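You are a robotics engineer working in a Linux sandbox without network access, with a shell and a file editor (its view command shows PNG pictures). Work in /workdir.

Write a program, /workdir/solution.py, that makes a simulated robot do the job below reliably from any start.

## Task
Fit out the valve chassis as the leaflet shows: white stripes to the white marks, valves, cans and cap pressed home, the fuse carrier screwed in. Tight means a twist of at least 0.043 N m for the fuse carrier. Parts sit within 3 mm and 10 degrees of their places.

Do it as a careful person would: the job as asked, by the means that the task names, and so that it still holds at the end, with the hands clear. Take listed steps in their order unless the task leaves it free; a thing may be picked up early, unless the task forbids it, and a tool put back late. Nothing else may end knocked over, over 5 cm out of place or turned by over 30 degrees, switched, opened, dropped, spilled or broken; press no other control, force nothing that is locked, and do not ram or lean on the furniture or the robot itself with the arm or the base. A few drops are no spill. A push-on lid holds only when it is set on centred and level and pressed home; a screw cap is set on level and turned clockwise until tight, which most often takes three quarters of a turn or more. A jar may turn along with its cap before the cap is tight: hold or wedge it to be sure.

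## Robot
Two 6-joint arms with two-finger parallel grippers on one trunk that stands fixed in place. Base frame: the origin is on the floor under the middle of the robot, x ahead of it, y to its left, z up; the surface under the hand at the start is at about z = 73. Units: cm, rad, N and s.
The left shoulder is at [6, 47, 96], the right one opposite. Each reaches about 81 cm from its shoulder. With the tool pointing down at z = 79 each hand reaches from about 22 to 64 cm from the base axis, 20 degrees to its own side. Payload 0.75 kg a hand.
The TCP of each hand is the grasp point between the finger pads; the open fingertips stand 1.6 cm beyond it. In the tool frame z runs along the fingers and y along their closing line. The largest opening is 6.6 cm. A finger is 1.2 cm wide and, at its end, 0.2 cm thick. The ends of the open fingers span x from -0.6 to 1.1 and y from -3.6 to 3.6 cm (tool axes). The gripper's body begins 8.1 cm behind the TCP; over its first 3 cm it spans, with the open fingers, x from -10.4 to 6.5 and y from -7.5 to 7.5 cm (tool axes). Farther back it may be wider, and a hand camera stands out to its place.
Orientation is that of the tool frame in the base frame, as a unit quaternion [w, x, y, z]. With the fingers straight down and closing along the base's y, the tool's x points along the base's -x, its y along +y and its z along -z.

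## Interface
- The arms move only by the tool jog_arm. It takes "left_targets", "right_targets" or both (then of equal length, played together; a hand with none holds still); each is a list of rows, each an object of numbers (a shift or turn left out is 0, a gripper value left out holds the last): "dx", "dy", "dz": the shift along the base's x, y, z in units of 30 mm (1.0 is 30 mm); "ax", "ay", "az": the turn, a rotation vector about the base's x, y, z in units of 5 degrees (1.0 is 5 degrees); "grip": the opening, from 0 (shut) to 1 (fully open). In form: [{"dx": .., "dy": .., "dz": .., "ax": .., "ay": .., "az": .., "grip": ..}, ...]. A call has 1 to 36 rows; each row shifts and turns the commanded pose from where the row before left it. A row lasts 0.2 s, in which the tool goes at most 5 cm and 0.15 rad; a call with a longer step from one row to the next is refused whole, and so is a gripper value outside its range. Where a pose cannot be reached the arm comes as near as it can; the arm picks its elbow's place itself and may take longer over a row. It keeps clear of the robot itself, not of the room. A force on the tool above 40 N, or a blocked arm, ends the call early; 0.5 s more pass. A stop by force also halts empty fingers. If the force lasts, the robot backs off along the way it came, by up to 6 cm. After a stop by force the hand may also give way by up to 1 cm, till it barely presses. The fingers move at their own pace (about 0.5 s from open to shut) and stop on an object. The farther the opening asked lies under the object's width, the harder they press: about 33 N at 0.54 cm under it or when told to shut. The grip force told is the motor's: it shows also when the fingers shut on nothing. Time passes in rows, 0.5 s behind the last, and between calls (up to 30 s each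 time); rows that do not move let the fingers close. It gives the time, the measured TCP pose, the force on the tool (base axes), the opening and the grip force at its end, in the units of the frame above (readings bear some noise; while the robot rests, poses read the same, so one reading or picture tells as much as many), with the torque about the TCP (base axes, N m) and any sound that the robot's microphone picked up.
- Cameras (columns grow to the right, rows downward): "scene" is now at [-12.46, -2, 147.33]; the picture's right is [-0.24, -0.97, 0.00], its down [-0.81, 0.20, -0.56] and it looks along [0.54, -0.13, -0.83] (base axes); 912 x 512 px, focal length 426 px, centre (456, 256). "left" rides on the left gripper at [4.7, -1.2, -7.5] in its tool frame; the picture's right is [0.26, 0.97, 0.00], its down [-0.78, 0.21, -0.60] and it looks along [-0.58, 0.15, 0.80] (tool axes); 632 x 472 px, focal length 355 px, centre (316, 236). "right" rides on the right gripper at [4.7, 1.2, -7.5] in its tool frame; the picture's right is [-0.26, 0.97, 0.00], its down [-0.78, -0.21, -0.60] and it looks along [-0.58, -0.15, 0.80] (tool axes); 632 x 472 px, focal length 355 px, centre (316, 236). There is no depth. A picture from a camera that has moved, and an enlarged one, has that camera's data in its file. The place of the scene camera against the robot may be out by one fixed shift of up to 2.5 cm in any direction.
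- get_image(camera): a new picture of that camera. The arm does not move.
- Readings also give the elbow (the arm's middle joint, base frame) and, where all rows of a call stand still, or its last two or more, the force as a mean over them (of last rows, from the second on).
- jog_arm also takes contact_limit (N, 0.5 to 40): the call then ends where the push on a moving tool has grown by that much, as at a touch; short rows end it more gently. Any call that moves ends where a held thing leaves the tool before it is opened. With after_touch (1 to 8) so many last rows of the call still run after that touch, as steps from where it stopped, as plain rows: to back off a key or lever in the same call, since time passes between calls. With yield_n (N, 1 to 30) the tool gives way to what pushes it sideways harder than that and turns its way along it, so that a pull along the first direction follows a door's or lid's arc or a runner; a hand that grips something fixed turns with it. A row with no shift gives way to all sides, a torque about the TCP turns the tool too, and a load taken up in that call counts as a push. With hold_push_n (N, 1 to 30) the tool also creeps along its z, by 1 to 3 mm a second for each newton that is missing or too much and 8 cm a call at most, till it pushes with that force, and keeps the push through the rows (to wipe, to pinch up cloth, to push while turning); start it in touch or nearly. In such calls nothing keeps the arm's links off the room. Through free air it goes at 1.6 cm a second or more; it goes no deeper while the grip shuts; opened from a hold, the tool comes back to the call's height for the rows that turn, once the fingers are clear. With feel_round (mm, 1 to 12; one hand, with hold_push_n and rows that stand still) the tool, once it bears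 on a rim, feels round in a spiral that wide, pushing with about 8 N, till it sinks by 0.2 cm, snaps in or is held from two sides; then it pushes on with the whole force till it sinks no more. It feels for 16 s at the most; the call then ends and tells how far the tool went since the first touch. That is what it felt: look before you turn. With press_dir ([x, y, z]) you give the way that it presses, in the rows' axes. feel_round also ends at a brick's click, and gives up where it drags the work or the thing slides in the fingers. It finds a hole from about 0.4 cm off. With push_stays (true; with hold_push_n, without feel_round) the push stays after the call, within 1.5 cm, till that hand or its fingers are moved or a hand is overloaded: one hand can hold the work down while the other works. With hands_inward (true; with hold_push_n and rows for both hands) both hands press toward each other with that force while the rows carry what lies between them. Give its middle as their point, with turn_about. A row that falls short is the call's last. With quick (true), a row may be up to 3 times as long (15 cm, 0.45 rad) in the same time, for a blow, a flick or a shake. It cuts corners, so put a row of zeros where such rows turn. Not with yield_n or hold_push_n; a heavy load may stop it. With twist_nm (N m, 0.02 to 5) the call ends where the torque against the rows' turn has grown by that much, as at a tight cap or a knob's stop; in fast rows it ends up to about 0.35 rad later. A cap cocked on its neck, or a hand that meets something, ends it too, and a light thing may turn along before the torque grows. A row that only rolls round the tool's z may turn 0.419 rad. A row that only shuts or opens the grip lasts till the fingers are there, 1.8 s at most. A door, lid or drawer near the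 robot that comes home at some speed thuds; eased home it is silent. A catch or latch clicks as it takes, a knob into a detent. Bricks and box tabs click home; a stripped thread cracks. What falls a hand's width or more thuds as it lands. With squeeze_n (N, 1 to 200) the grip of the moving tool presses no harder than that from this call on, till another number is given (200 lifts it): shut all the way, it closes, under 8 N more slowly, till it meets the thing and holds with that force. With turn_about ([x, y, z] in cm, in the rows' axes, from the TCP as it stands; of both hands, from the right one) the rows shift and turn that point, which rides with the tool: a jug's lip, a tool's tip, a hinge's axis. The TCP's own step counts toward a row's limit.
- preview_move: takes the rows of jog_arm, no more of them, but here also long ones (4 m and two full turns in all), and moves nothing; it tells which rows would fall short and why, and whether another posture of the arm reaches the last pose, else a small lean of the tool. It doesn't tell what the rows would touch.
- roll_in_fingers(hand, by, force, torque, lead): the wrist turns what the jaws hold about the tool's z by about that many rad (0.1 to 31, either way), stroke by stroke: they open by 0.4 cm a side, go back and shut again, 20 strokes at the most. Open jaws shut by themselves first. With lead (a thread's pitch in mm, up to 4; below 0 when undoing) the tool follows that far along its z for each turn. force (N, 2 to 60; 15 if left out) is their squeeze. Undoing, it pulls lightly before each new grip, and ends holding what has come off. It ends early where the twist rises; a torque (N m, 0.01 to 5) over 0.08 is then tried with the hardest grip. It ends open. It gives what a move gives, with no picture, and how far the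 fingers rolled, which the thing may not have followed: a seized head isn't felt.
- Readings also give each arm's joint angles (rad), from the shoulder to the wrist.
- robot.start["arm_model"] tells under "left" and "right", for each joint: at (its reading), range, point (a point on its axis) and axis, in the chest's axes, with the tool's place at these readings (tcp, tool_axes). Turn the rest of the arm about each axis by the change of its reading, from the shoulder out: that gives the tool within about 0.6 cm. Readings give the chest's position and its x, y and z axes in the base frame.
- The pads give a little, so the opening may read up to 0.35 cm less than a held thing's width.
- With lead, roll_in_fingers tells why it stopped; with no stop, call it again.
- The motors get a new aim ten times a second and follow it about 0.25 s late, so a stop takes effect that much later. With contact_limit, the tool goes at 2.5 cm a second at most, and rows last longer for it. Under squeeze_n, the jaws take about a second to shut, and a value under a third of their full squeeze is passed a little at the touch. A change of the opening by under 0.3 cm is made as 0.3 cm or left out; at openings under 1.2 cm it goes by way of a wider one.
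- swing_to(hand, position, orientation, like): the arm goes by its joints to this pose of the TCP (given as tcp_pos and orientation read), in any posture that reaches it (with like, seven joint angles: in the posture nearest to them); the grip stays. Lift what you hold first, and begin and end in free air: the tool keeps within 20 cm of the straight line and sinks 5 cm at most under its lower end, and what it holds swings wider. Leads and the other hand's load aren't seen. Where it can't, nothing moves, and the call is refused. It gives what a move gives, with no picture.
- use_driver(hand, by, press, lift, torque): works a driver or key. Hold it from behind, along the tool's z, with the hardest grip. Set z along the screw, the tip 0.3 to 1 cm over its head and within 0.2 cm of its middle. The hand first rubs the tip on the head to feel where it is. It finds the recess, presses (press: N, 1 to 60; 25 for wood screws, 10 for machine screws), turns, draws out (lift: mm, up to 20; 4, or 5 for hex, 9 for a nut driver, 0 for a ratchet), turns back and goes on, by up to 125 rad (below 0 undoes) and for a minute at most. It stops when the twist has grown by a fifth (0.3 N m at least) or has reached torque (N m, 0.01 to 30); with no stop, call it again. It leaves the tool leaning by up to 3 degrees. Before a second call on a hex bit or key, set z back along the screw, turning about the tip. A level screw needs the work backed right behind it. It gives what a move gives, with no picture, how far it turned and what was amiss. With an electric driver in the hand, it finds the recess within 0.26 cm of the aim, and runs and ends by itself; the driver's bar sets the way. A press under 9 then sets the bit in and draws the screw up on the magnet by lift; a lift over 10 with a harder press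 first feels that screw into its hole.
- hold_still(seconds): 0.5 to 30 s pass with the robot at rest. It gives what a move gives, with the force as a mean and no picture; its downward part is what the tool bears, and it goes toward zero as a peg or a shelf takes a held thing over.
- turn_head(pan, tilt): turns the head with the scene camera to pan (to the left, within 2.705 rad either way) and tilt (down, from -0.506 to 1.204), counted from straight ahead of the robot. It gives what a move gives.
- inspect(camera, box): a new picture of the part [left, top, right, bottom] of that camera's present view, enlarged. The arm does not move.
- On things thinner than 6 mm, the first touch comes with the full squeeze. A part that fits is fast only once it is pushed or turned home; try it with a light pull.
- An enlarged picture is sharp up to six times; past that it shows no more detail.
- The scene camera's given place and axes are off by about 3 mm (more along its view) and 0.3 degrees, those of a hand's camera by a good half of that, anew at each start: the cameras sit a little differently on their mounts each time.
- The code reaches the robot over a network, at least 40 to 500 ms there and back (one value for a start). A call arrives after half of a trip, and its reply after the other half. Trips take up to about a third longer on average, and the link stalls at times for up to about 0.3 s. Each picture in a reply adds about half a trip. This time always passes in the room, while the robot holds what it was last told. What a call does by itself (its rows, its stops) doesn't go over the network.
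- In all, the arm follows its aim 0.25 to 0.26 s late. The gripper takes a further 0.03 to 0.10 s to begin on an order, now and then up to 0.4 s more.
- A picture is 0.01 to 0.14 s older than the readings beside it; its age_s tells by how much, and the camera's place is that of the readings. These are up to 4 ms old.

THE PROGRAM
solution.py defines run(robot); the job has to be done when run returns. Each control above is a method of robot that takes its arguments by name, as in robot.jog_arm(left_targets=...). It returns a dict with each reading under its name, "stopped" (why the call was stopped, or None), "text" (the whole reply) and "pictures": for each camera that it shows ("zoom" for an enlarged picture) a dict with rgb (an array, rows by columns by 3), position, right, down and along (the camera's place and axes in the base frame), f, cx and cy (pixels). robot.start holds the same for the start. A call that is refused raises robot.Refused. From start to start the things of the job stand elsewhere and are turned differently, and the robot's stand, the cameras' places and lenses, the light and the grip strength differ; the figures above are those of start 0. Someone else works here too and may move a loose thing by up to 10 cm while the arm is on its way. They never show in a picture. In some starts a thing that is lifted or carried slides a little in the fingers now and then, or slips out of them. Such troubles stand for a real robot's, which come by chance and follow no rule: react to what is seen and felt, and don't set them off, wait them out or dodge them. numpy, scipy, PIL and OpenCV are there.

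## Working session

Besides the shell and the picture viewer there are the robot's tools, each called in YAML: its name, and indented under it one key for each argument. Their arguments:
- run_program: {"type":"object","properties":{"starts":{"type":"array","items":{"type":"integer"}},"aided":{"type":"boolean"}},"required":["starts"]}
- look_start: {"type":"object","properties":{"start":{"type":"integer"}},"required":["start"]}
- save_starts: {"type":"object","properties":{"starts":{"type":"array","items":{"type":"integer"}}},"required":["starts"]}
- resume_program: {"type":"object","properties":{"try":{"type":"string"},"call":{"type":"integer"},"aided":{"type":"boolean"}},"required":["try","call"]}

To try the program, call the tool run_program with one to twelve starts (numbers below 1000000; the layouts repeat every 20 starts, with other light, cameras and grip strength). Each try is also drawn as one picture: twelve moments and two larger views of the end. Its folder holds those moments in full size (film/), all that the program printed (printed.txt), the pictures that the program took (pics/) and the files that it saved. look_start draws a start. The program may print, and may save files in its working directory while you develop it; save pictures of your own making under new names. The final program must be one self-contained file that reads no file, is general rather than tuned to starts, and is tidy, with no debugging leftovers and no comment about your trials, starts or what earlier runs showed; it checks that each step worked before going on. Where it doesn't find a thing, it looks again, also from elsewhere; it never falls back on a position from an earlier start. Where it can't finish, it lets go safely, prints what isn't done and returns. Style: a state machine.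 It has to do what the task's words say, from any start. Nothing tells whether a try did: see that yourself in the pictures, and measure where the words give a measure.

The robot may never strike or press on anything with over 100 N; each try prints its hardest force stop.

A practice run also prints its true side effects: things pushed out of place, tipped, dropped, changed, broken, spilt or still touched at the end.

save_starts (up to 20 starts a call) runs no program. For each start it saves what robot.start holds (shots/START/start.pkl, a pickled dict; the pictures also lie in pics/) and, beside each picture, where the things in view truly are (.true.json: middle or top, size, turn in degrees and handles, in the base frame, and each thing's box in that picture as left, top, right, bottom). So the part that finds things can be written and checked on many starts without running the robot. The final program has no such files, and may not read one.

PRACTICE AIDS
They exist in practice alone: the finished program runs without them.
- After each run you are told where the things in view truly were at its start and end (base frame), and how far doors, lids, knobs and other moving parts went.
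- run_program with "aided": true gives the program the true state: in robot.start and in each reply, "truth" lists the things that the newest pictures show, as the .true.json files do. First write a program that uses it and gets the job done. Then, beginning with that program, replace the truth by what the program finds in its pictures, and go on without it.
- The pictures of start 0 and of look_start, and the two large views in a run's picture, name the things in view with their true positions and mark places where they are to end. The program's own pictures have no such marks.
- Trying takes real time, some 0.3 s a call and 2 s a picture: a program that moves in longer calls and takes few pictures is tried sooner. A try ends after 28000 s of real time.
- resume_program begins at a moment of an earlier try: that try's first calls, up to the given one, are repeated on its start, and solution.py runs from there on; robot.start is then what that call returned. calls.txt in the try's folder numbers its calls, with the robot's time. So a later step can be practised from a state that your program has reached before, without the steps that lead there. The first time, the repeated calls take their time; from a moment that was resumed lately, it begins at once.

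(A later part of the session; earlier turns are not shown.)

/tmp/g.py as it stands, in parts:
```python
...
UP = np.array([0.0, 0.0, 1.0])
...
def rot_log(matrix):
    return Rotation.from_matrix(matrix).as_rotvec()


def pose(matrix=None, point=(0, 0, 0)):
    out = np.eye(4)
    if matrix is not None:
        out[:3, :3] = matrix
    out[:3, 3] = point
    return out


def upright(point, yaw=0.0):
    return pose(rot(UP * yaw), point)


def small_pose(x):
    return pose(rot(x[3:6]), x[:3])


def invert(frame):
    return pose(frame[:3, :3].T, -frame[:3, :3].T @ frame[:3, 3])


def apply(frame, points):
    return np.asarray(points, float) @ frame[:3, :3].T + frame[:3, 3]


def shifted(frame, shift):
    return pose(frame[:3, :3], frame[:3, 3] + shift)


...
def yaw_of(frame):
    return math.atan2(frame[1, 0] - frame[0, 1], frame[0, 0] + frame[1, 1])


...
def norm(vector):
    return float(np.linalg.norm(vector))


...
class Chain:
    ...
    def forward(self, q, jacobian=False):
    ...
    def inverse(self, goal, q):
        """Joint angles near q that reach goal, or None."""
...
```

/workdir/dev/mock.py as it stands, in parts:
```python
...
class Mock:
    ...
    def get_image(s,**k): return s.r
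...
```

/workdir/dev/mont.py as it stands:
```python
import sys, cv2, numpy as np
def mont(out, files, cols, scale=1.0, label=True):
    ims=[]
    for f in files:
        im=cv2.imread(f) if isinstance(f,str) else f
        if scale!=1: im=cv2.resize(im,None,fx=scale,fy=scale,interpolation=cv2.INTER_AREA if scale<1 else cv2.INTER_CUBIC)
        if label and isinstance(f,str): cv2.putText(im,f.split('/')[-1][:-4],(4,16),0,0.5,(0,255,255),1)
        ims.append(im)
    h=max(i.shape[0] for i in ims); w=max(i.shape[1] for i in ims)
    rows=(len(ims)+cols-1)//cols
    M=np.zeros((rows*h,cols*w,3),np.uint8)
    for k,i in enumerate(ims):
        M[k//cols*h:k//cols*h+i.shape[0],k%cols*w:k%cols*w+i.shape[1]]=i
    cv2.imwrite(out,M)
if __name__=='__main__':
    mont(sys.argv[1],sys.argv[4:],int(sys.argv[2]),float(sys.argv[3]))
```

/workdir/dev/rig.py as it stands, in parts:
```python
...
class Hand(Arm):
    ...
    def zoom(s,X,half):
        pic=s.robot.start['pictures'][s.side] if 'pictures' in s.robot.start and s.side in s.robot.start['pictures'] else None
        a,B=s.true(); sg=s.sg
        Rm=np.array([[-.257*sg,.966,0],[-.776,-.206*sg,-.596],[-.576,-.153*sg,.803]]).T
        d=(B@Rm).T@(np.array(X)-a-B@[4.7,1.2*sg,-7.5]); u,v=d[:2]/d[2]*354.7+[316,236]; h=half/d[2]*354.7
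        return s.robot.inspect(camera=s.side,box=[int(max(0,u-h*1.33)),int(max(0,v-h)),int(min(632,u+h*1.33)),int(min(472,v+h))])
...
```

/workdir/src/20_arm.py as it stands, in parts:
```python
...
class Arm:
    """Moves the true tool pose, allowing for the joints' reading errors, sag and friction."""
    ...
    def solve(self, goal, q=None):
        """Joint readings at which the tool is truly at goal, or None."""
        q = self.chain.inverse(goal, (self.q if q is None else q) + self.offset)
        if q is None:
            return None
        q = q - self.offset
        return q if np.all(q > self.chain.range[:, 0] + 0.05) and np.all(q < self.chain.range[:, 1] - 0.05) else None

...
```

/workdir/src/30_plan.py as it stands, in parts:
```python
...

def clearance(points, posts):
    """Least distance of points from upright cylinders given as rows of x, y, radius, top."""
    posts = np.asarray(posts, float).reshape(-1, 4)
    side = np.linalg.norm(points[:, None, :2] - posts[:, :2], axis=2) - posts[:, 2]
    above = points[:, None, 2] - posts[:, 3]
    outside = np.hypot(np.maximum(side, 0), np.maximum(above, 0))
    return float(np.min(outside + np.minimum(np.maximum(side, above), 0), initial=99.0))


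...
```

View /workdir/view/m.png

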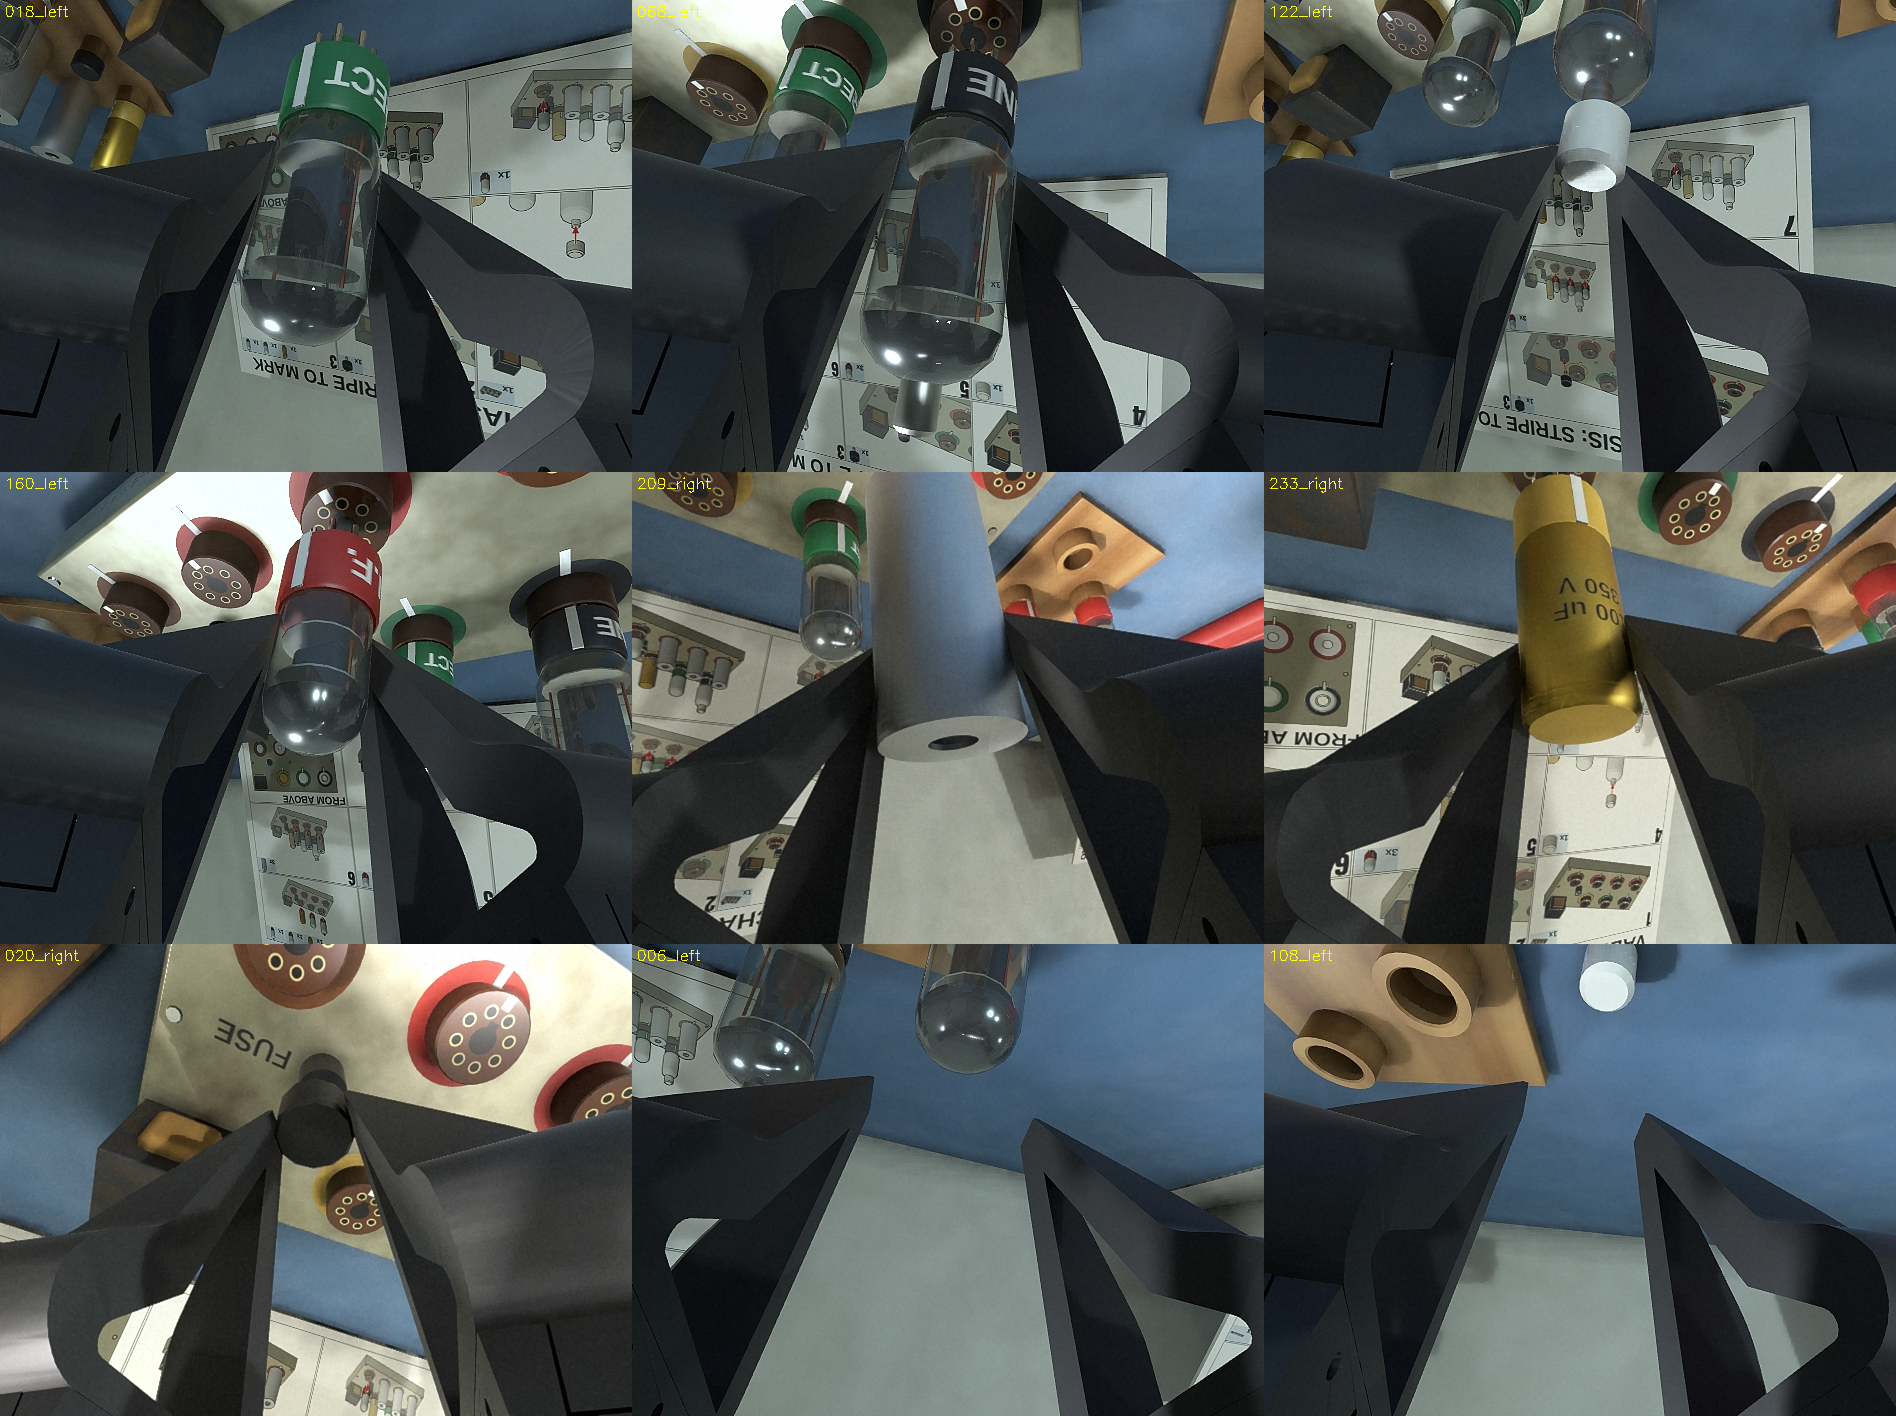

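```bash
cd /workdir/src; cat > 40_shapes.py <<'E'
# ---------------------------------------------------------------- what the things look like

COLOURS = {
    "table": (70, 100, 135), "plate": (150, 148, 125), "apron": (75, 76, 62), "iron": (48, 45, 42),
    "socket": (62, 40, 32), "hole": (25, 25, 25), "white": (215, 215, 215), "wood": (160, 110, 68),
    "wood side": (95, 62, 35), "red": (165, 45, 50), "green": (40, 120, 80), "black": (32, 32, 36),
    "brown": (115, 65, 40), "yellow": (175, 140, 55), "gold": (110, 85, 20), "glass": (75, 82, 88),
    "getter": (65, 72, 80), "steel": (85, 92, 102), "lid": (140, 142, 145), "cap side": (150, 155, 160),
}


def lathe(colour, *profile, at=(0, 0)):
    """A convex solid of revolution from (z, radius) pairs."""
    angles = np.arange(32) * math.pi / 16
    return colour, np.array([(at[0] + r * math.cos(a), at[1] + r * math.sin(a), z) for z, r in profile for a in angles])


def block(colour, xs, ys, zs):
    return colour, np.array([(x, y, z) for x in xs for y in ys for z in zs], float)


def bulb(radius, bottom, top, dome):
    """The glass of a valve and its silvered dome."""
    arc = [(top - dome + dome * math.sin(a), radius * math.cos(a)) for a in np.linspace(0, 1.45, 6)]
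    return [lathe("glass", (bottom, 1.25), (bottom + 0.9, radius), arc[0]), lathe("getter", *arc)]


@dataclass(eq=False)
class Thing:
    """Convex solids, listed from the bottom up, and the pose at which they are believed to be."""
    name: str
    solids: list
    pose: np.ndarray = field(default_factory=lambda: np.eye(4))
    carrier: bool = False  # other things stand on it

    @property
    def height(self):
        return max(points[:, 2].max() for _, points in self.solids)

    @property
    def radius(self):
        return max(np.hypot(*points[:, :2].T).max() for _, points in self.solids)


TABLE = 73.0
PLATE = 3.45  # the chassis plate above the table; the chassis frame lies in that plate
SOCKETS = [("red", -4.007, 9.867), ("red", -4.007, 3.615), ("red", -4.007, -2.634), ("brown", -4.007, -9.285),
           ("black", 4.258, 9.867), ("green", 4.258, 3.615), ("yellow", 4.258, -2.634)]
SOCKET_TOP = 1.44
HOLDER, HOLDER_TOP = (-0.18, -6.665), 1.76
BAND = (1.4, 3.5, 1.45)  # bottom, top and radius of a plug-in part's striped base


def chassis_solids():
    sides = (-7.8, 7.75), (-13, 13)
    solids = [block("apron", *sides, (-PLATE, 0)), block("plate", *sides, (0,))]
    for colour, *at in SOCKETS:
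        solids += [lathe(colour, (0, 2.148), at=at),
                   block("white", (at[0] - 2.82, at[0] - 1.5), (at[1] - 0.178, at[1] + 0.178), (0,)),
                   lathe("socket", (0, 1.516), (SOCKET_TOP, 1.516), at=at),
                   lathe("hole", (SOCKET_TOP, 0.454), at=at)]
    return solids + [lathe("black", (0, 0.9), (HOLDER_TOP, 0.9), at=HOLDER), block("iron", (3.3, 6.9), (-12.6, -8.3), (0, 3.95))]


def stand_solids(cups):
    sides = (-9.5, 9.5), (-5.7, 5.7)
    solids = [block("wood side", *sides, (0, 0.8)), block("wood", *sides, (0.8,))]
    for at in cups:
        solids += [lathe("wood side", (0.8, 1.55), (2.4, 1.55), at=at), lathe("wood", (2.4, 1.55), at=at)]
    return solids


def part_solids(kind):
    """Shapes of the parts, with the foot at the origin and the stripe towards -x."""
    low, high, radius = BAND
    if kind == "fuse carrier":
        return [lathe("black", (1.5, 1.09), (2.9, 1.09))]
    if kind == "white cap":
        return [lathe("cap side", (0, 0.9), (1.45, 0.9), (1.7, 0.7)), lathe("white", (1.7, 0.7))]
    if kind == "can":
        return [lathe("steel", (0, 1.7), (7.75, 1.7)), lathe("lid", (7.75, 1.7)), lathe("hole", (7.75, 0.6))]
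    if kind == "capacitor":
        return [lathe("yellow", (low, radius), (high, radius)), lathe("gold", (high, radius), (8.3, radius), (8.6, 1.2))]
    colour = kind.split()[0]
    glass = {"red": (1.3, 7.1, 1.2), "brown": (1.3, 8.1, 1.2), "green": (1.5, 8.7, 1.3), "black": (1.6, 9.5, 1.3)}[colour]
    solids = [lathe(colour, (low, radius), (high, radius))] + bulb(glass[0], high, *glass[1:])
    return solids + [lathe("lid", (9.5, 0.45), (10.5, 0.45))] * (colour == "black")


E
cat > 50_vision.py <<'E'
# ---------------------------------------------------------------- matching the shapes to pictures

TONE_AXES = np.array([[0.35, 0.35, 0.35], [1.0, -1.0, 0.0], [0.0, -1.0, 1.0]], np.float32).T
DARK = 20.0


def tone(rgb):
    """Log brightness and two log colour ratios: their steps hardly depend on the light."""
    return np.log(np.asarray(rgb, np.float32) + DARK) @ TONE_AXES


def sample(image, pixels):
    flat = pixels.reshape(-1, pixels.shape[-2], 2).astype(np.float32)
    values = cv2.remap(image, flat, None, cv2.INTER_LINEAR, borderMode=cv2.BORDER_REPLICATE)
    return values.reshape(*pixels.shape[:-1], *image.shape[2:])


def camera_frame(picture):
    left, _, right = np.linalg.svd(np.array([picture["right"], picture["down"], picture["along"]]).T)
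    return pose(left @ right, picture["position"])


@dataclass
class Outline:
    """Points on the visible edges of a thing, in its own frame."""
    points: np.ndarray
    normals: np.ndarray  # outward, in the picture
    contrast: np.ndarray  # expected step of tone from outside to inside


class View:
    """A picture, the true pose of its camera, and the fingers that hide a part of it."""

    def __init__(self, picture, frame, fingers=()):
        self.rgb = np.asarray(picture["rgb"], np.float32)
        self.frame, self.fingers = frame, fingers
        self.focal, self.centre = picture["f"], np.array([picture["cx"], picture["cy"]]) - 0.5
        self.size = np.array(self.rgb.shape[1::-1])

    def pixels(self, seen):
        return seen[..., :2] / np.maximum(seen[..., 2:], 0.1) * self.focal + self.centre

    def project(self, points):
        return self.pixels(apply(invert(self.frame), points))

    def inside(self, pixels, margin=3):
        return np.all((pixels > margin) & (pixels < self.size - 1 - margin), axis=-1)

    def hull(self, points):
        """The corners of a convex solid's outline, in the camera's frame."""
        seen = apply(invert(self.frame), points)
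        front, behind = seen[seen[:, 2] > 1], seen[seen[:, 2] <= 1]
        cuts = front[:, None] + (behind - front[:, None]) * ((front[:, 2:] - 1) / (front[:, 2:] - behind[:, 2]))[..., None]
        seen = np.vstack([front, cuts.reshape(-1, 3)])
        if len(seen) < 3:
            return None
        return seen[cv2.convexHull(self.pixels(seen).astype(np.float32), returnPoints=False)[:, 0]]

    def paint(self, things, held=None):
        """A picture of solid numbers, and per number its thing, colour and outline. Number 0 is the background."""
        def farness(thing):
            top = apply(thing.pose, UP * thing.height)
            return thing.carrier, norm((top - self.frame[:3, 3])[:2]) - 0.3 * top[2]

        solids = []
        for thing in sorted((t for t in things if t is not held), key=farness, reverse=True) + [None, held][:2 if held else 1]:
            if thing is None:
                solids += [(None, "black", self.hull(finger)) for finger in self.fingers]
                continue
            from_above = apply(invert(thing.pose), self.frame[:3, 3])[2] > 2
            solids += [(thing, colour, self.hull(apply(thing.pose, points)))
                       for colour, points in thing.solids[::1 if from_above else -1]]
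        solids = [(None, "table", None)] + [solid for solid in solids if solid[2] is not None]
        numbers = np.zeros(self.rgb.shape[:2], np.uint16)
        for number, (_, _, hull) in enumerate(solids[1:], 1):
            cv2.fillConvexPoly(numbers, np.rint(self.pixels(hull) * 16).astype(np.int32), number, shift=4)
        return numbers, solids

    def outline(self, group, things, held=None, spacing=4.0):
        """The visible edges of a group of things, in the frame of the first."""
        numbers, solids = self.paint(things, held)
        tones = tone([COLOURS[colour] for _, colour, _ in solids])
        found = [(np.zeros((0, 3)), np.zeros((0, 2)), np.zeros((0, 3)))]
        for number, (thing, _, hull) in enumerate(solids):
            if thing not in group or len(hull) < 3:
                continue
            hull = np.vstack([hull, hull[:1]])
            corners = self.pixels(hull)
            sides = np.diff(corners, axis=0)
            reached = np.r_[0, np.cumsum(np.hypot(*sides.T))]
            along = np.arange(spacing / 2, reached[-1], spacing)
            side = np.searchsorted(reached, along) - 1
            pixels = np.stack([np.interp(along, reached, values) for values in corners.T], axis=1)
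            depth = 1 / np.interp(along, reached, 1 / hull[:, 2])
            normals = sides[side][:, ::-1] * [1, -1] / np.diff(reached)[side, None]
            shown = self.inside(pixels)
            pixels, depth, normals = pixels[shown], depth[shown], normals[shown]
            inner, outer = (numbers[tuple(np.rint(pixels + normals * step).astype(int).T[::-1])] for step in (-1.2, 2.0))
            contrast = tones[number] - tones[outer]
            keep = (inner == number) & (outer < number) & contrast.any(axis=1)
            seen = np.c_[(pixels - self.centre) / self.focal, np.ones(len(pixels))] * depth[:, None]
            found.append((apply(invert(group[0].pose) @ self.frame, seen[keep]), normals[keep], contrast[keep]))
        return Outline(*(np.vstack(column) for column in zip(*found)))


def agreement(steps, expected):
    """How much steps of tone look like the expected ones: about their size if alike, near 0 if not."""
    size = np.linalg.norm(expected, axis=-1)
    along = (steps * expected).sum(axis=-1) / size
    sure = 0.85 * np.clip(size / 0.6, 0, 1)
    length = np.linalg.norm(steps, axis=-1)
    return sure * np.maximum(along, 0) ** 2 / (length + 1e-6) + (1 - sure) * length


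def carry(group, motion):
    for thing in group:
        thing.pose = motion @ thing.pose


def search(view, group, things, pivot, spans, grain=4.0, held=None):
    """Moves a group to the best of a grid of shifts and turns about pivot, and returns its score from 0 to 1."""
    edges = view.outline(group, things, held)
    if len(edges.points) < 12:
        return 0.0
    chosen = np.linspace(0, len(edges.points) - 1, min(len(edges.points), 240)).astype(int)
    seen = apply(invert(view.frame) @ group[0].pose, edges.points[chosen])
    across = np.c_[edges.normals[chosen], np.zeros(len(chosen))] * seen[:, 2:] * grain * 0.9 / view.focal
    probes = apply(invert(pivot) @ view.frame, np.vstack([seen - across, seen + across]))
    to_camera = invert(view.frame) @ pivot
    grid = []
    for axis, span in zip(np.eye(6), spans):
        nudged = view.pixels(apply(to_camera @ small_pose(axis * 1e-3), probes)) - view.pixels(apply(to_camera, probes))
        count = math.ceil(span * np.sqrt((nudged ** 2).sum(axis=1).mean()) * 1e3 / grain - 0.3)
        grid.append(np.linspace(-span, span, 2 * count + 1) if count else [0.0])
    trials = np.stack(np.meshgrid(*grid), axis=-1).reshape(-1, 6)
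    tones = tone(cv2.GaussianBlur(view.rgb, (0, 0), grain / 3))
    scores = []
    for batch in np.array_split(trials, 1 + len(trials) // 1000):
        turns = (to_camera[:3, :3] @ Rotation.from_rotvec(batch[:, 3:]).as_matrix()).astype(np.float32)
        pixels = view.pixels(probes.astype(np.float32) @ turns.transpose(0, 2, 1) + apply(to_camera, batch[:, None, :3]))
        inner, outer = np.split(sample(tones, pixels), 2, axis=1)
        full = np.clip(0.5 * np.linalg.norm(edges.contrast[chosen], axis=1), 0.2, 0.6)
        scores.append(np.minimum(agreement(inner - outer, edges.contrast[chosen]) / full, 1).mean(axis=1))
    scores = np.concatenate(scores)
    carry(group, pivot @ small_pose(trials[scores.argmax()]) @ invert(pivot))
    return float(scores.max())


def nearest_edges(view, pixels, edges, reach):
    """Distance along each normal to the picture's best fitting edge, and whether there is one."""
    steps = np.arange(-reach - 1.5, reach + 1.6, 0.5)
    profile = sample(cv2.GaussianBlur(view.rgb, (0, 0), 0.7), pixels[:, None] + edges.normals[:, None] * steps[:, None])
    slope = (profile[:, :-2] - profile[:, 2:]) / (profile.mean(axis=1, keepdims=True) + DARK) @ TONE_AXES
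    strength = agreement(slope, edges.contrast[:, None])
    before, middle, after = strength[:, :-2], strength[:, 1:-1], strength[:, 2:]
    steps = steps[2:-2]
    rating = np.minimum(middle, 0.15) * (middle >= before) * (middle >= after) * np.exp(-1.2 * (steps / reach) ** 2)
    best = np.arange(len(pixels)), rating.argmax(axis=1)
    bend = np.minimum(before[best] - 2 * middle[best] + after[best], -1e-6)
    return steps[best[1]] + 0.25 * (before[best] - after[best]) / bend, (rating[best] > 0) & (middle[best] > 0.03)


def fit(views, group, things, pivot, sigmas, reaches=(6, 4, 3, 2, 2), held=None):
    """Lays a group's edges on those of the pictures, by shifts and turns about pivot that are likely within sigmas.

    Returns the share of edge points that were met and the covariance of the result.
    """
    x, share, prior = np.zeros(6), 0.0, np.diag(1 / np.square(sigmas))
    information = prior
    for reach in reaches:
        rows, gaps, total = [], [], 0
        for view in views:
            edges = view.outline(group, things, held)
            total += len(edges.points)
            if not len(edges.points):
                continue
            points = apply(invert(pivot @ small_pose(x)) @ group[0].pose, edges.points)
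            pixels = view.project(apply(pivot @ small_pose(x), points))
            gap, found = nearest_edges(view, pixels, edges, reach)
            nudged = [view.project(apply(pivot @ small_pose(x + axis * 1e-4), points)) - pixels for axis in np.eye(6)]
            rows.append((np.array(nudged) * edges.normals).sum(axis=2).T[found] * 1e4)
            gaps.append(gap[found])
        if total < 12:
            return 0.0, np.linalg.inv(prior)
        rows, gaps, step = np.vstack(rows), np.concatenate(gaps), np.zeros(6)
        for _ in range(8):
            weights = 0.25 / (1 + ((gaps - rows @ step) / (reach / 4)) ** 2)
            information = rows.T * weights @ rows + prior
            step = np.linalg.solve(information, rows.T @ (weights * gaps) - prior @ x)
        carry(group, pivot @ small_pose(x + step) @ invert(pivot @ small_pose(x)))
        x = x + step
        share = float((np.abs(gaps - rows @ step) < 1.0).sum() / total)
    return share, np.linalg.inv(information)


E
cat > ../dev/lib.py <<'E'
# dev: loads the src parts into one namespace
import glob, os, pickle, sys, json, time
for f in sorted(glob.glob('/workdir/src/[0-9]*.py')): exec(compile(open(f).read(),f,'exec'))
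sys.path.insert(0,'/workdir/dev')
from mont import mont
np.set_printoptions(precision=2,suppress=True,linewidth=170)
D=math.radians
def F(x,k='%.2f'): return '['+' '.join(k%v for v in np.ravel(x))+']'
def load(run):
    st,out=pickle.load(open(f'/workdir/runs/{run}/log.pkl','rb'))
    for e in out: e['pic']['rgb']=cv2.imdecode(e['pic']['rgb'],1)
    return st,out
def overlay(view,group,things,held=None,up=1,crop=False):
    im=cv2.resize(view.rgb[...,::-1].astype(np.uint8),None,fx=up,fy=up,interpolation=cv2.INTER_CUBIC)
    e=view.outline(group,things,held); uv=view.project(apply(group[0].pose,e.points))
    if len(uv):
        gap,ok=nearest_edges(view,uv,e,2)
        for u,g,o in zip(uv,gap,ok): cv2.circle(im,tuple((((u+.5)*up-.5)*8).astype(int).tolist()),7,(0,255,0) if o and abs(g)<1 else (255,0,255),-1,cv2.LINE_AA,3)
    for f in view.fingers:
        h=view.hull(f)
        if h is not None: cv2.polylines(im,[(view.pixels(h)*up).astype(np.int32)],True,(255,255,0),1)
    if crop and len(uv):
        a=np.maximum(0,(uv.min(0)-10)*up).astype(int); b=((uv.max(0)+10)*up).astype(int); im=im[a[1]:b[1],a[0]:b[0]]
    return im
E
cat > ../dev/v1.py <<'E'
from lib import *
CUPS={'left':[(-6.55,-3),(-3.3,3),(-.05,-3),(3.3,3),(6.45,-3)],'right':[(-6.5,3),(6.5,3)]}
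KINDS={'left':[('red valve',-6.55,-3,1),('red valve',-3.3,3,1),('red valve',-.05,-3,1),('green valve',3.3,3,1),('black valve',6.45,-3,1)],
 'right':[('brown valve',-6.5,3,1),('fuse carrier',0,3,.9),('capacitor',6.5,3,1),('can',-6.7,-3,.8),('can',0,-3,.8),('can',6.7,-3,.8)]}
ims=[]
for run in ['015_start0','015_start1','015_start11','015_start29','015_start36','015_start45']:
    f=glob.glob(f'/workdir/runs/{run}/pics/*zoom.png')[0]; p=json.load(open(f[:-3]+'json')); p['rgb']=cv2.imread(f)[...,::-1]
    v=View(p,camera_frame(p)); t0=time.time()
    ch=Thing('chassis',chassis_solids(),upright([50,0,TABLE+PLATE]),True); W=[ch]
    s=search(v,[ch],W,ch.pose,[14,14,0,0,0,.3],5); s2=fit([v],[ch],W,ch.pose,[1,1,.01,.003,.003,.1])[0]
    print(run,'%.2f %.2f'%(s,s2),F(ch.pose[:3,3]),'%.1f'%np.degrees(yaw_of(ch.pose)),'%.1fs'%(time.time()-t0))
    v.frame=shifted(v.frame,np.array([52.3,-3,76.45])-ch.pose[:3,3]); ch.pose[:3,3]=[52.3,-3,76.45]
    for side,y in (('left',22),('right',-27)):
        t0=time.time(); st=Thing('stand',stand_solids(CUPS[side]),upright([50,y,TABLE]),True)
        G=[st]+[Thing(k,part_solids(k),st.pose@upright([x,y,z])) for k,x,y,z in KINDS[side]]; W+=G
        s=search(v,G,W,st.pose,[16,10,0,0,0,.7],6);s1=search(v,G,W,st.pose,[1.5,1.5,0,0,0,.15],3); s2=fit([v],G,W,st.pose,[1,1,.01,.003,.003,.1])[0]
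        print('  ',side,'%.2f %.2f %.2f'%(s,s1,s2),F(st.pose[:3,3]),'%.1f'%(np.degrees(yaw_of(st.pose))-90),'%.1fs'%(time.time()-t0))
    cap=Thing('cap',part_solids('white cap'),upright([50,25,TABLE])); W.append(cap); s=search(v,[cap],W[-1:],cap.pose,[20,15,0,0,0,0],3);  s2=fit([v],[cap],W,cap.pose,[1,1,.01,.003,.003,.001])[0]
    print('   cap %.2f %.2f'%(s,s2),F(cap.pose[:3,3]))
    ims.append(overlay(v,W,W,up=2,crop=True))
mont('/workdir/view/a.png',ims[:4:3]+ims[4:5],1)
E
cd ../dev; python3 v1.py
```

```text
015_start0 0.85 0.90 [51.59 -4.94 76.45] 0.0 0.5s
   left 0.79 0.83 0.89 [58.06 20.99 73.00] -87.9 0.5s
   right 0.72 0.78 0.92 [55.65 -28.29 73.00] -123.1 0.5s
   cap 0.92 0.65 [61.34 30.17 73.00]
015_start1 0.85 0.51 [50.19 -4.44 76.45] 0.5 0.4s
   left 0.84 0.83 0.79 [49.39 18.80 73.00] -90.2 0.5s
   right 0.79 0.78 0.70 [54.33 -28.46 73.00] -82.7 0.5s
   cap 0.88 0.88 [52.12 29.43 73.00]
015_start11 0.85 0.88 [52.23 -1.17 76.45] 0.2 0.4s
   left 0.83 0.84 0.83 [44.73 21.21 73.00] -87.0 0.4s
   right 0.76 0.77 0.85 [52.48 -26.29 73.00] -76.5 0.5s
   cap 0.95 0.78 [50.12 32.00 73.00]
015_start29 0.83 0.85 [54.32 -3.84 76.45] -0.1 0.4s
   left 0.81 0.85 0.84 [49.43 20.48 73.00] -99.0 0.4s
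   right 0.72 0.79 0.81 [58.74 -28.66 73.00] -58.9 0.4s
   cap 0.87 0.74 [42.58 32.20 73.00]
015_start36 0.83 0.86 [51.08 -2.49 76.45] -0.0 0.4s
   left 0.80 0.78 0.81 [55.49 18.47 73.00] -92.8 0.5s
   right 0.76 0.82 0.90 [53.62 -29.66 73.00] -115.5 0.5s
   cap 0.85 0.65 [38.37 31.77 73.00]
015_start45 0.81 0.75 [53.78 -3.49 76.45] -0.2 0.4s
   left 0.84 0.86 0.88 [43.41 20.55 73.00] -86.4 0.4s
   right 0.83 0.80 0.86 [47.69 -25.73 73.00] -90.9 0.4s
   cap 0.89 0.78 [47.98 32.11 73.00]
```

View /workdir/view/a.png

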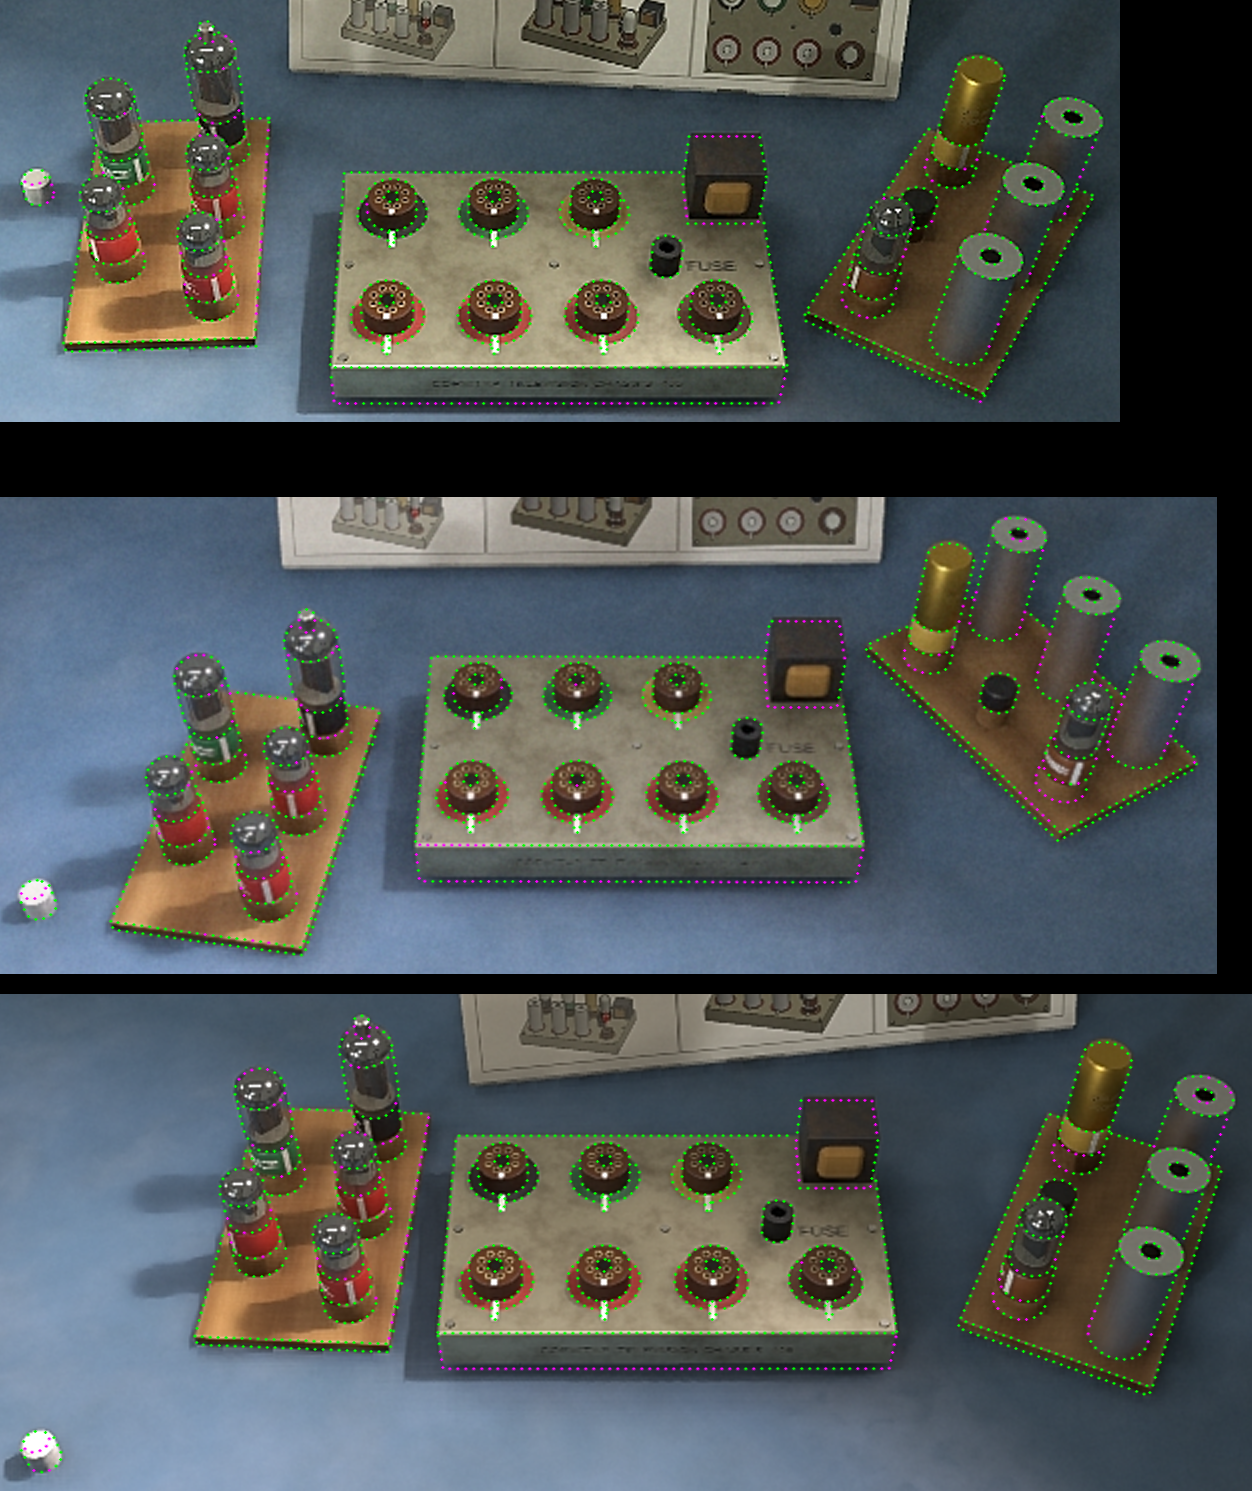

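```bash
cd /workdir/src; cat > 60_calib.py <<'E'
# ---------------------------------------------------------------- hand cameras and calibration

class Eye:
    """The camera on one hand."""

    def __init__(self, arm):
        self.arm = arm
        self.lens = arm.robot.start["pictures"][arm.side]
        self.told_mount = invert(arm.chain.home) @ camera_frame(self.lens)
        self.error = np.zeros(6)  # of the told mount
        self.sightings = []  # joint readings, chassis as seen from the camera, weight of that

    @property
    def mount(self):
        return self.told_mount @ small_pose(self.error)

    def frame(self, q):
        return self.arm.chain.forward(q + self.arm.offset) @ self.mount

    def view(self, picture):
        """The picture as a View; the camera's told pose also gives the freshest joint readings."""
        arm = self.arm
        q = arm.chain.inverse(camera_frame(picture) @ invert(self.told_mount), arm.q)
        arm.q = arm.q if q is None else q
        return View(picture, self.frame(arm.q), [apply(arm.tool, finger) for finger in finger_hulls(arm.opening)])

    def look(self):
        return self.view(self.arm.robot.get_image(camera=self.arm.side)["pictures"][self.arm.side])


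def calibrate(eyes, chassis):
    """Finds the joints' reading errors, the cameras' mounts and the chassis that explain all sightings."""
    start = np.r_[chassis.pose[:3, 3], yaw_of(chassis.pose)]

    def adopt(x):
        chassis.pose = upright(x[:3], x[3])
        for eye, values in zip(eyes, x[4:].reshape(-1, 12)):
            eye.arm.offset, eye.error = values[:6], values[6:]

    def misfit(x):
        adopt(x)
        out = [(x[:4] - [*start[:2], TABLE + PLATE, start[3]]) / [2.0, 2.0, 0.1, 0.05]]
        for eye in eyes:
            out += [eye.arm.offset / 0.04, eye.error / [0.15, 0.15, 0.2, 0.003, 0.003, 0.003]]
            for q, seen, weight in eye.sightings:
                gap = invert(eye.frame(q) @ seen) @ chassis.pose
                out.append(weight @ np.r_[gap[:3, 3], rot_log(gap[:3, :3])])
        return np.concatenate(out)

    guess = np.concatenate([start] + [np.r_[eye.arm.offset, eye.error] for eye in eyes])
    adopt(least_squares(misfit, guess, x_scale="jac", loss="soft_l1", f_scale=2.0).x)


def sight_chassis(eye, view, chassis, things, doubt):
    """Measures the chassis in a hand camera's view, in which it may be off by doubt rad. True if it was found."""
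    believed = chassis.pose
    search(view, [chassis], things, view.frame, np.array([0, 0, 8, 1, 1, 0.6]) * doubt, 6.0)
    search(view, [chassis], things, view.frame, [0, 0, 1.0, 0.03, 0.03, 0.04], 3.0)
    share, spread = fit([view], [chassis], things, chassis.pose, [1, 1, 1, 0.1, 0.1, 0.1], (8, 8, 6, 4, 3, 2, 2))
    seen, chassis.pose = invert(view.frame) @ chassis.pose, believed
    if share < 0.5:
        return False
    spread = spread + np.diag(np.square([0.025, 0.025, 0.025, 0.0012, 0.0012, 0.0012]))
    eye.sightings.append((eye.arm.q, seen, np.linalg.cholesky(np.linalg.inv(spread)).T))
    return share


E
python3 - <<'E'
s=open('/workdir/src/30_plan.py').read()
s=s.replace('''def clearance(''','''def finger_hulls(opening):
    """Two convex solids, in the tool frame, that hold all that the fingers hide from the hand's camera."""
    half = [(x, y, z) for x, ys, z in ((-0.7, (-0.15, 0.6), 1.9), (1.3, (-0.15, 0.6), 1.9), (3.0, (-0.15, 5.0), -4.0),
                                       (-3.0, (-0.15, 9.0), -4.0), (2.5, (-0.15, 9.0), -7.0)) for y in ys]
    return [(np.array(half) + [0, opening / 2, 0]) * [1, side, 1] for side in (-1, 1)]


def clearance(''')
open('/workdir/src/30_plan.py','w').write(s)
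E
cat > ../dev/v2.py <<'E'
from lib import *
class R: pass
ims=[]; ALL=[]
for run in ['016_start11','016_start29','016_start36','016_start45']:
    st,out=load(run); r=R(); r.start=st
    E={s:Eye(Arm(r,s)) for s in ('left','right')}
    ch=Thing('chassis',chassis_solids(),upright([50,0,TABLE+PLATE]),True); W=[ch]
    p=out[1]['pic']; v=View(p,camera_frame(p)); search(v,W,W,ch.pose,[14,14,0,0,0,.3],5); fit([v],W,W,ch.pose,[1,1,.01,.003,.003,.1])
    print(run,F(ch.pose[:3,3]))
    for e in out:
        if e['tag']!='chassis': continue
        eye=E[e['side']]; eye.arm.q=e['q']; eye.arm.opening=e['opening']; v=eye.view(e['pic']); t0=time.time()
        n=len(eye.sightings); s=sight_chassis(eye,v,ch,W,[.25,.12,.06][min(n,2)])
        if not s: print('miss'); continue
        q,seen,w=eye.sightings[-1]; gap=invert(eye.frame(q)@seen)@ch.pose; t1=time.time()
        calibrate(list(E.values()),ch)
        print(e['side'],'%.2f'%s,F(gap[:3,3]),F(np.degrees(rot_log(gap[:3,:3]))),F(np.sqrt(np.diag(np.linalg.inv(w.T@w)))[:3]),F(ch.pose[:3,3]),'%.1f %.1f'%(t1-t0,time.time()-t1)) if run[-2:]=='29' else 0
        v.frame=ch.pose@invert(seen); v.fingers=[apply(v.frame@invert(eye.mount),f) for f in finger_hulls(6.6)]
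        if run[-2:]=='29': ims.append(overlay(v,W,W))
    for s,eye in E.items():
        G=np.array([np.r_[(g:=invert(eye.frame(q)@seen)@ch.pose)[:3,3],np.degrees(rot_log(g[:3,:3]))] for q,seen,w in eye.sightings])
        print(s,len(G),F(np.degrees(eye.arm.offset)),F(eye.error[:3]),F(np.degrees(eye.error[3:])),'rms',F(G.std(0),'%.3f'))
    print('chassis',F(ch.pose[:3,3]),np.degrees(yaw_of(ch.pose)))
    ALL.append((run,{s:(e.arm.offset,e.error,e.sightings) for s,e in E.items()},ch.pose))
pickle.dump(ALL,open('cal.pkl','wb'))
mont('/workdir/view/a.png',ims[:2]+ims[4:6]+ims[7:9],3)
E
cd ../dev; python3 v2.py
```

```text
016_start11 [52.23 -1.17 76.45]
left 7 [0.08 0.17 -0.54 0.50 -1.80 -5.92] [0.13 0.19 0.16] [-0.06 -0.09 -0.06] rms [0.023 0.018 0.014 0.078 0.037 0.034]
right 7 [-0.41 -0.21 0.09 0.07 -1.39 1.27] [-0.05 -0.13 0.18] [0.18 0.17 0.14] rms [0.022 0.025 0.029 0.102 0.141 0.068]
chassis [53.03 -3.24 76.34] -0.3633767453197471
016_start29 [54.32 -3.84 76.45]
left 0.83 [1.97 0.24 0.36] [0.64 0.24 1.58] [0.03 0.03 0.04] [52.82 -2.77 76.45] 1.5 0.1
left 0.85 [0.11 -0.01 -0.18] [0.17 0.56 -0.09] [0.03 0.03 0.03] [52.27 -2.93 76.43] 0.4 0.1
left 0.88 [-0.08 0.02 0.01] [0.49 0.02 0.10] [0.03 0.03 0.04] [52.32 -2.78 76.42] 0.2 0.1
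left 0.84 [-0.04 -0.04 0.02] [-0.01 0.09 -0.03] [0.03 0.03 0.03] [52.31 -2.85 76.39] 0.2 0.1
left 0.94 [0.06 0.04 -0.04] [-0.20 -0.07 -0.01] [0.03 0.03 0.03] [52.35 -2.88 76.40] 0.2 0.1
left 0.92 [0.00 0.00 -0.00] [0.00 0.09 -0.04] [0.03 0.03 0.03] [52.34 -2.87 76.39] 0.3 0.1
left 0.84 [-0.03 0.04 -0.01] [-0.04 0.18 -0.01] [0.03 0.03 0.03] [52.36 -2.90 76.38] 0.2 0.1
right 0.81 [-0.77 0.35 0.76] [4.55 3.57 -4.24] [0.03 0.03 0.04] [52.66 -2.62 76.38] 2.5 0.8
right 0.83 [-0.17 0.12 -0.12] [-0.17 0.63 0.12] [0.03 0.03 0.04] [52.53 -2.72 76.37] 0.4 0.4
right 0.79 [-0.27 0.13 0.07] [-0.10 0.17 0.12] [0.03 0.03 0.03] [52.47 -2.76 76.35] 0.2 0.3
right 0.86 [-0.15 0.01 -0.02] [0.28 0.29 0.07] [0.03 0.03 0.03] [52.41 -2.77 76.38] 0.3 0.3
right 0.88 [0.08 0.04 -0.08] [0.26 0.02 0.15] [0.03 0.03 0.04] [52.40 -2.77 76.39] 0.3 0.3
right 0.86 [0.05 0.04 -0.02] [0.28 0.15 0.12] [0.03 0.03 0.03] [52.38 -2.77 76.38] 0.3 0.3
right 0.76 [-0.02 -0.08 0.02] [0.16 -0.00 0.08] [0.03 0.03 0.04] [52.39 -2.75 76.38] 0.2 0.3
left 7 [-0.09 0.03 -0.38 -0.75 1.30 1.61] [0.30 0.02 -0.32] [0.01 -0.20 -0.19] rms [0.034 0.020 0.021 0.078 0.064 0.052]
right 7 [-1.70 -0.56 0.27 4.92 0.17 2.50] [-0.21 0.18 -0.31] [-0.18 0.26 0.24] rms [0.039 0.020 0.028 0.110 0.152 0.056]
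chassis [52.39 -2.75 76.38] -0.006189001435990206
016_start36 [51.08 -2.49 76.45]
left 7 [-0.12 -0.11 -0.16 0.04 0.05 -2.44] [-0.05 0.16 -0.30] [0.02 0.12 0.11] rms [0.022 0.018 0.033 0.102 0.062 0.042]
right 7 [-0.32 -0.11 0.21 1.26 -0.87 1.56] [-0.01 -0.12 0.05] [-0.06 -0.05 -0.02] rms [0.012 0.018 0.027 0.157 0.060 0.055]
chassis [52.45 -2.85 76.34] 0.2547174977524311
016_start45 [53.78 -3.49 76.45]
left 7 [-0.26 -0.04 -0.09 -0.07 -0.14 4.36] [-0.09 0.09 -0.29] [-0.03 0.06 0.03] rms [0.020 0.013 0.024 0.132 0.098 0.073]
right 7 [0.33 -0.03 0.22 -0.74 -2.05 -1.44] [-0.09 -0.03 0.11] [0.03 0.04 0.03] rms [0.047 0.017 0.063 0.290 0.152 0.246]
chassis [52.71 -2.86 76.37] 0.13005355665385518
```

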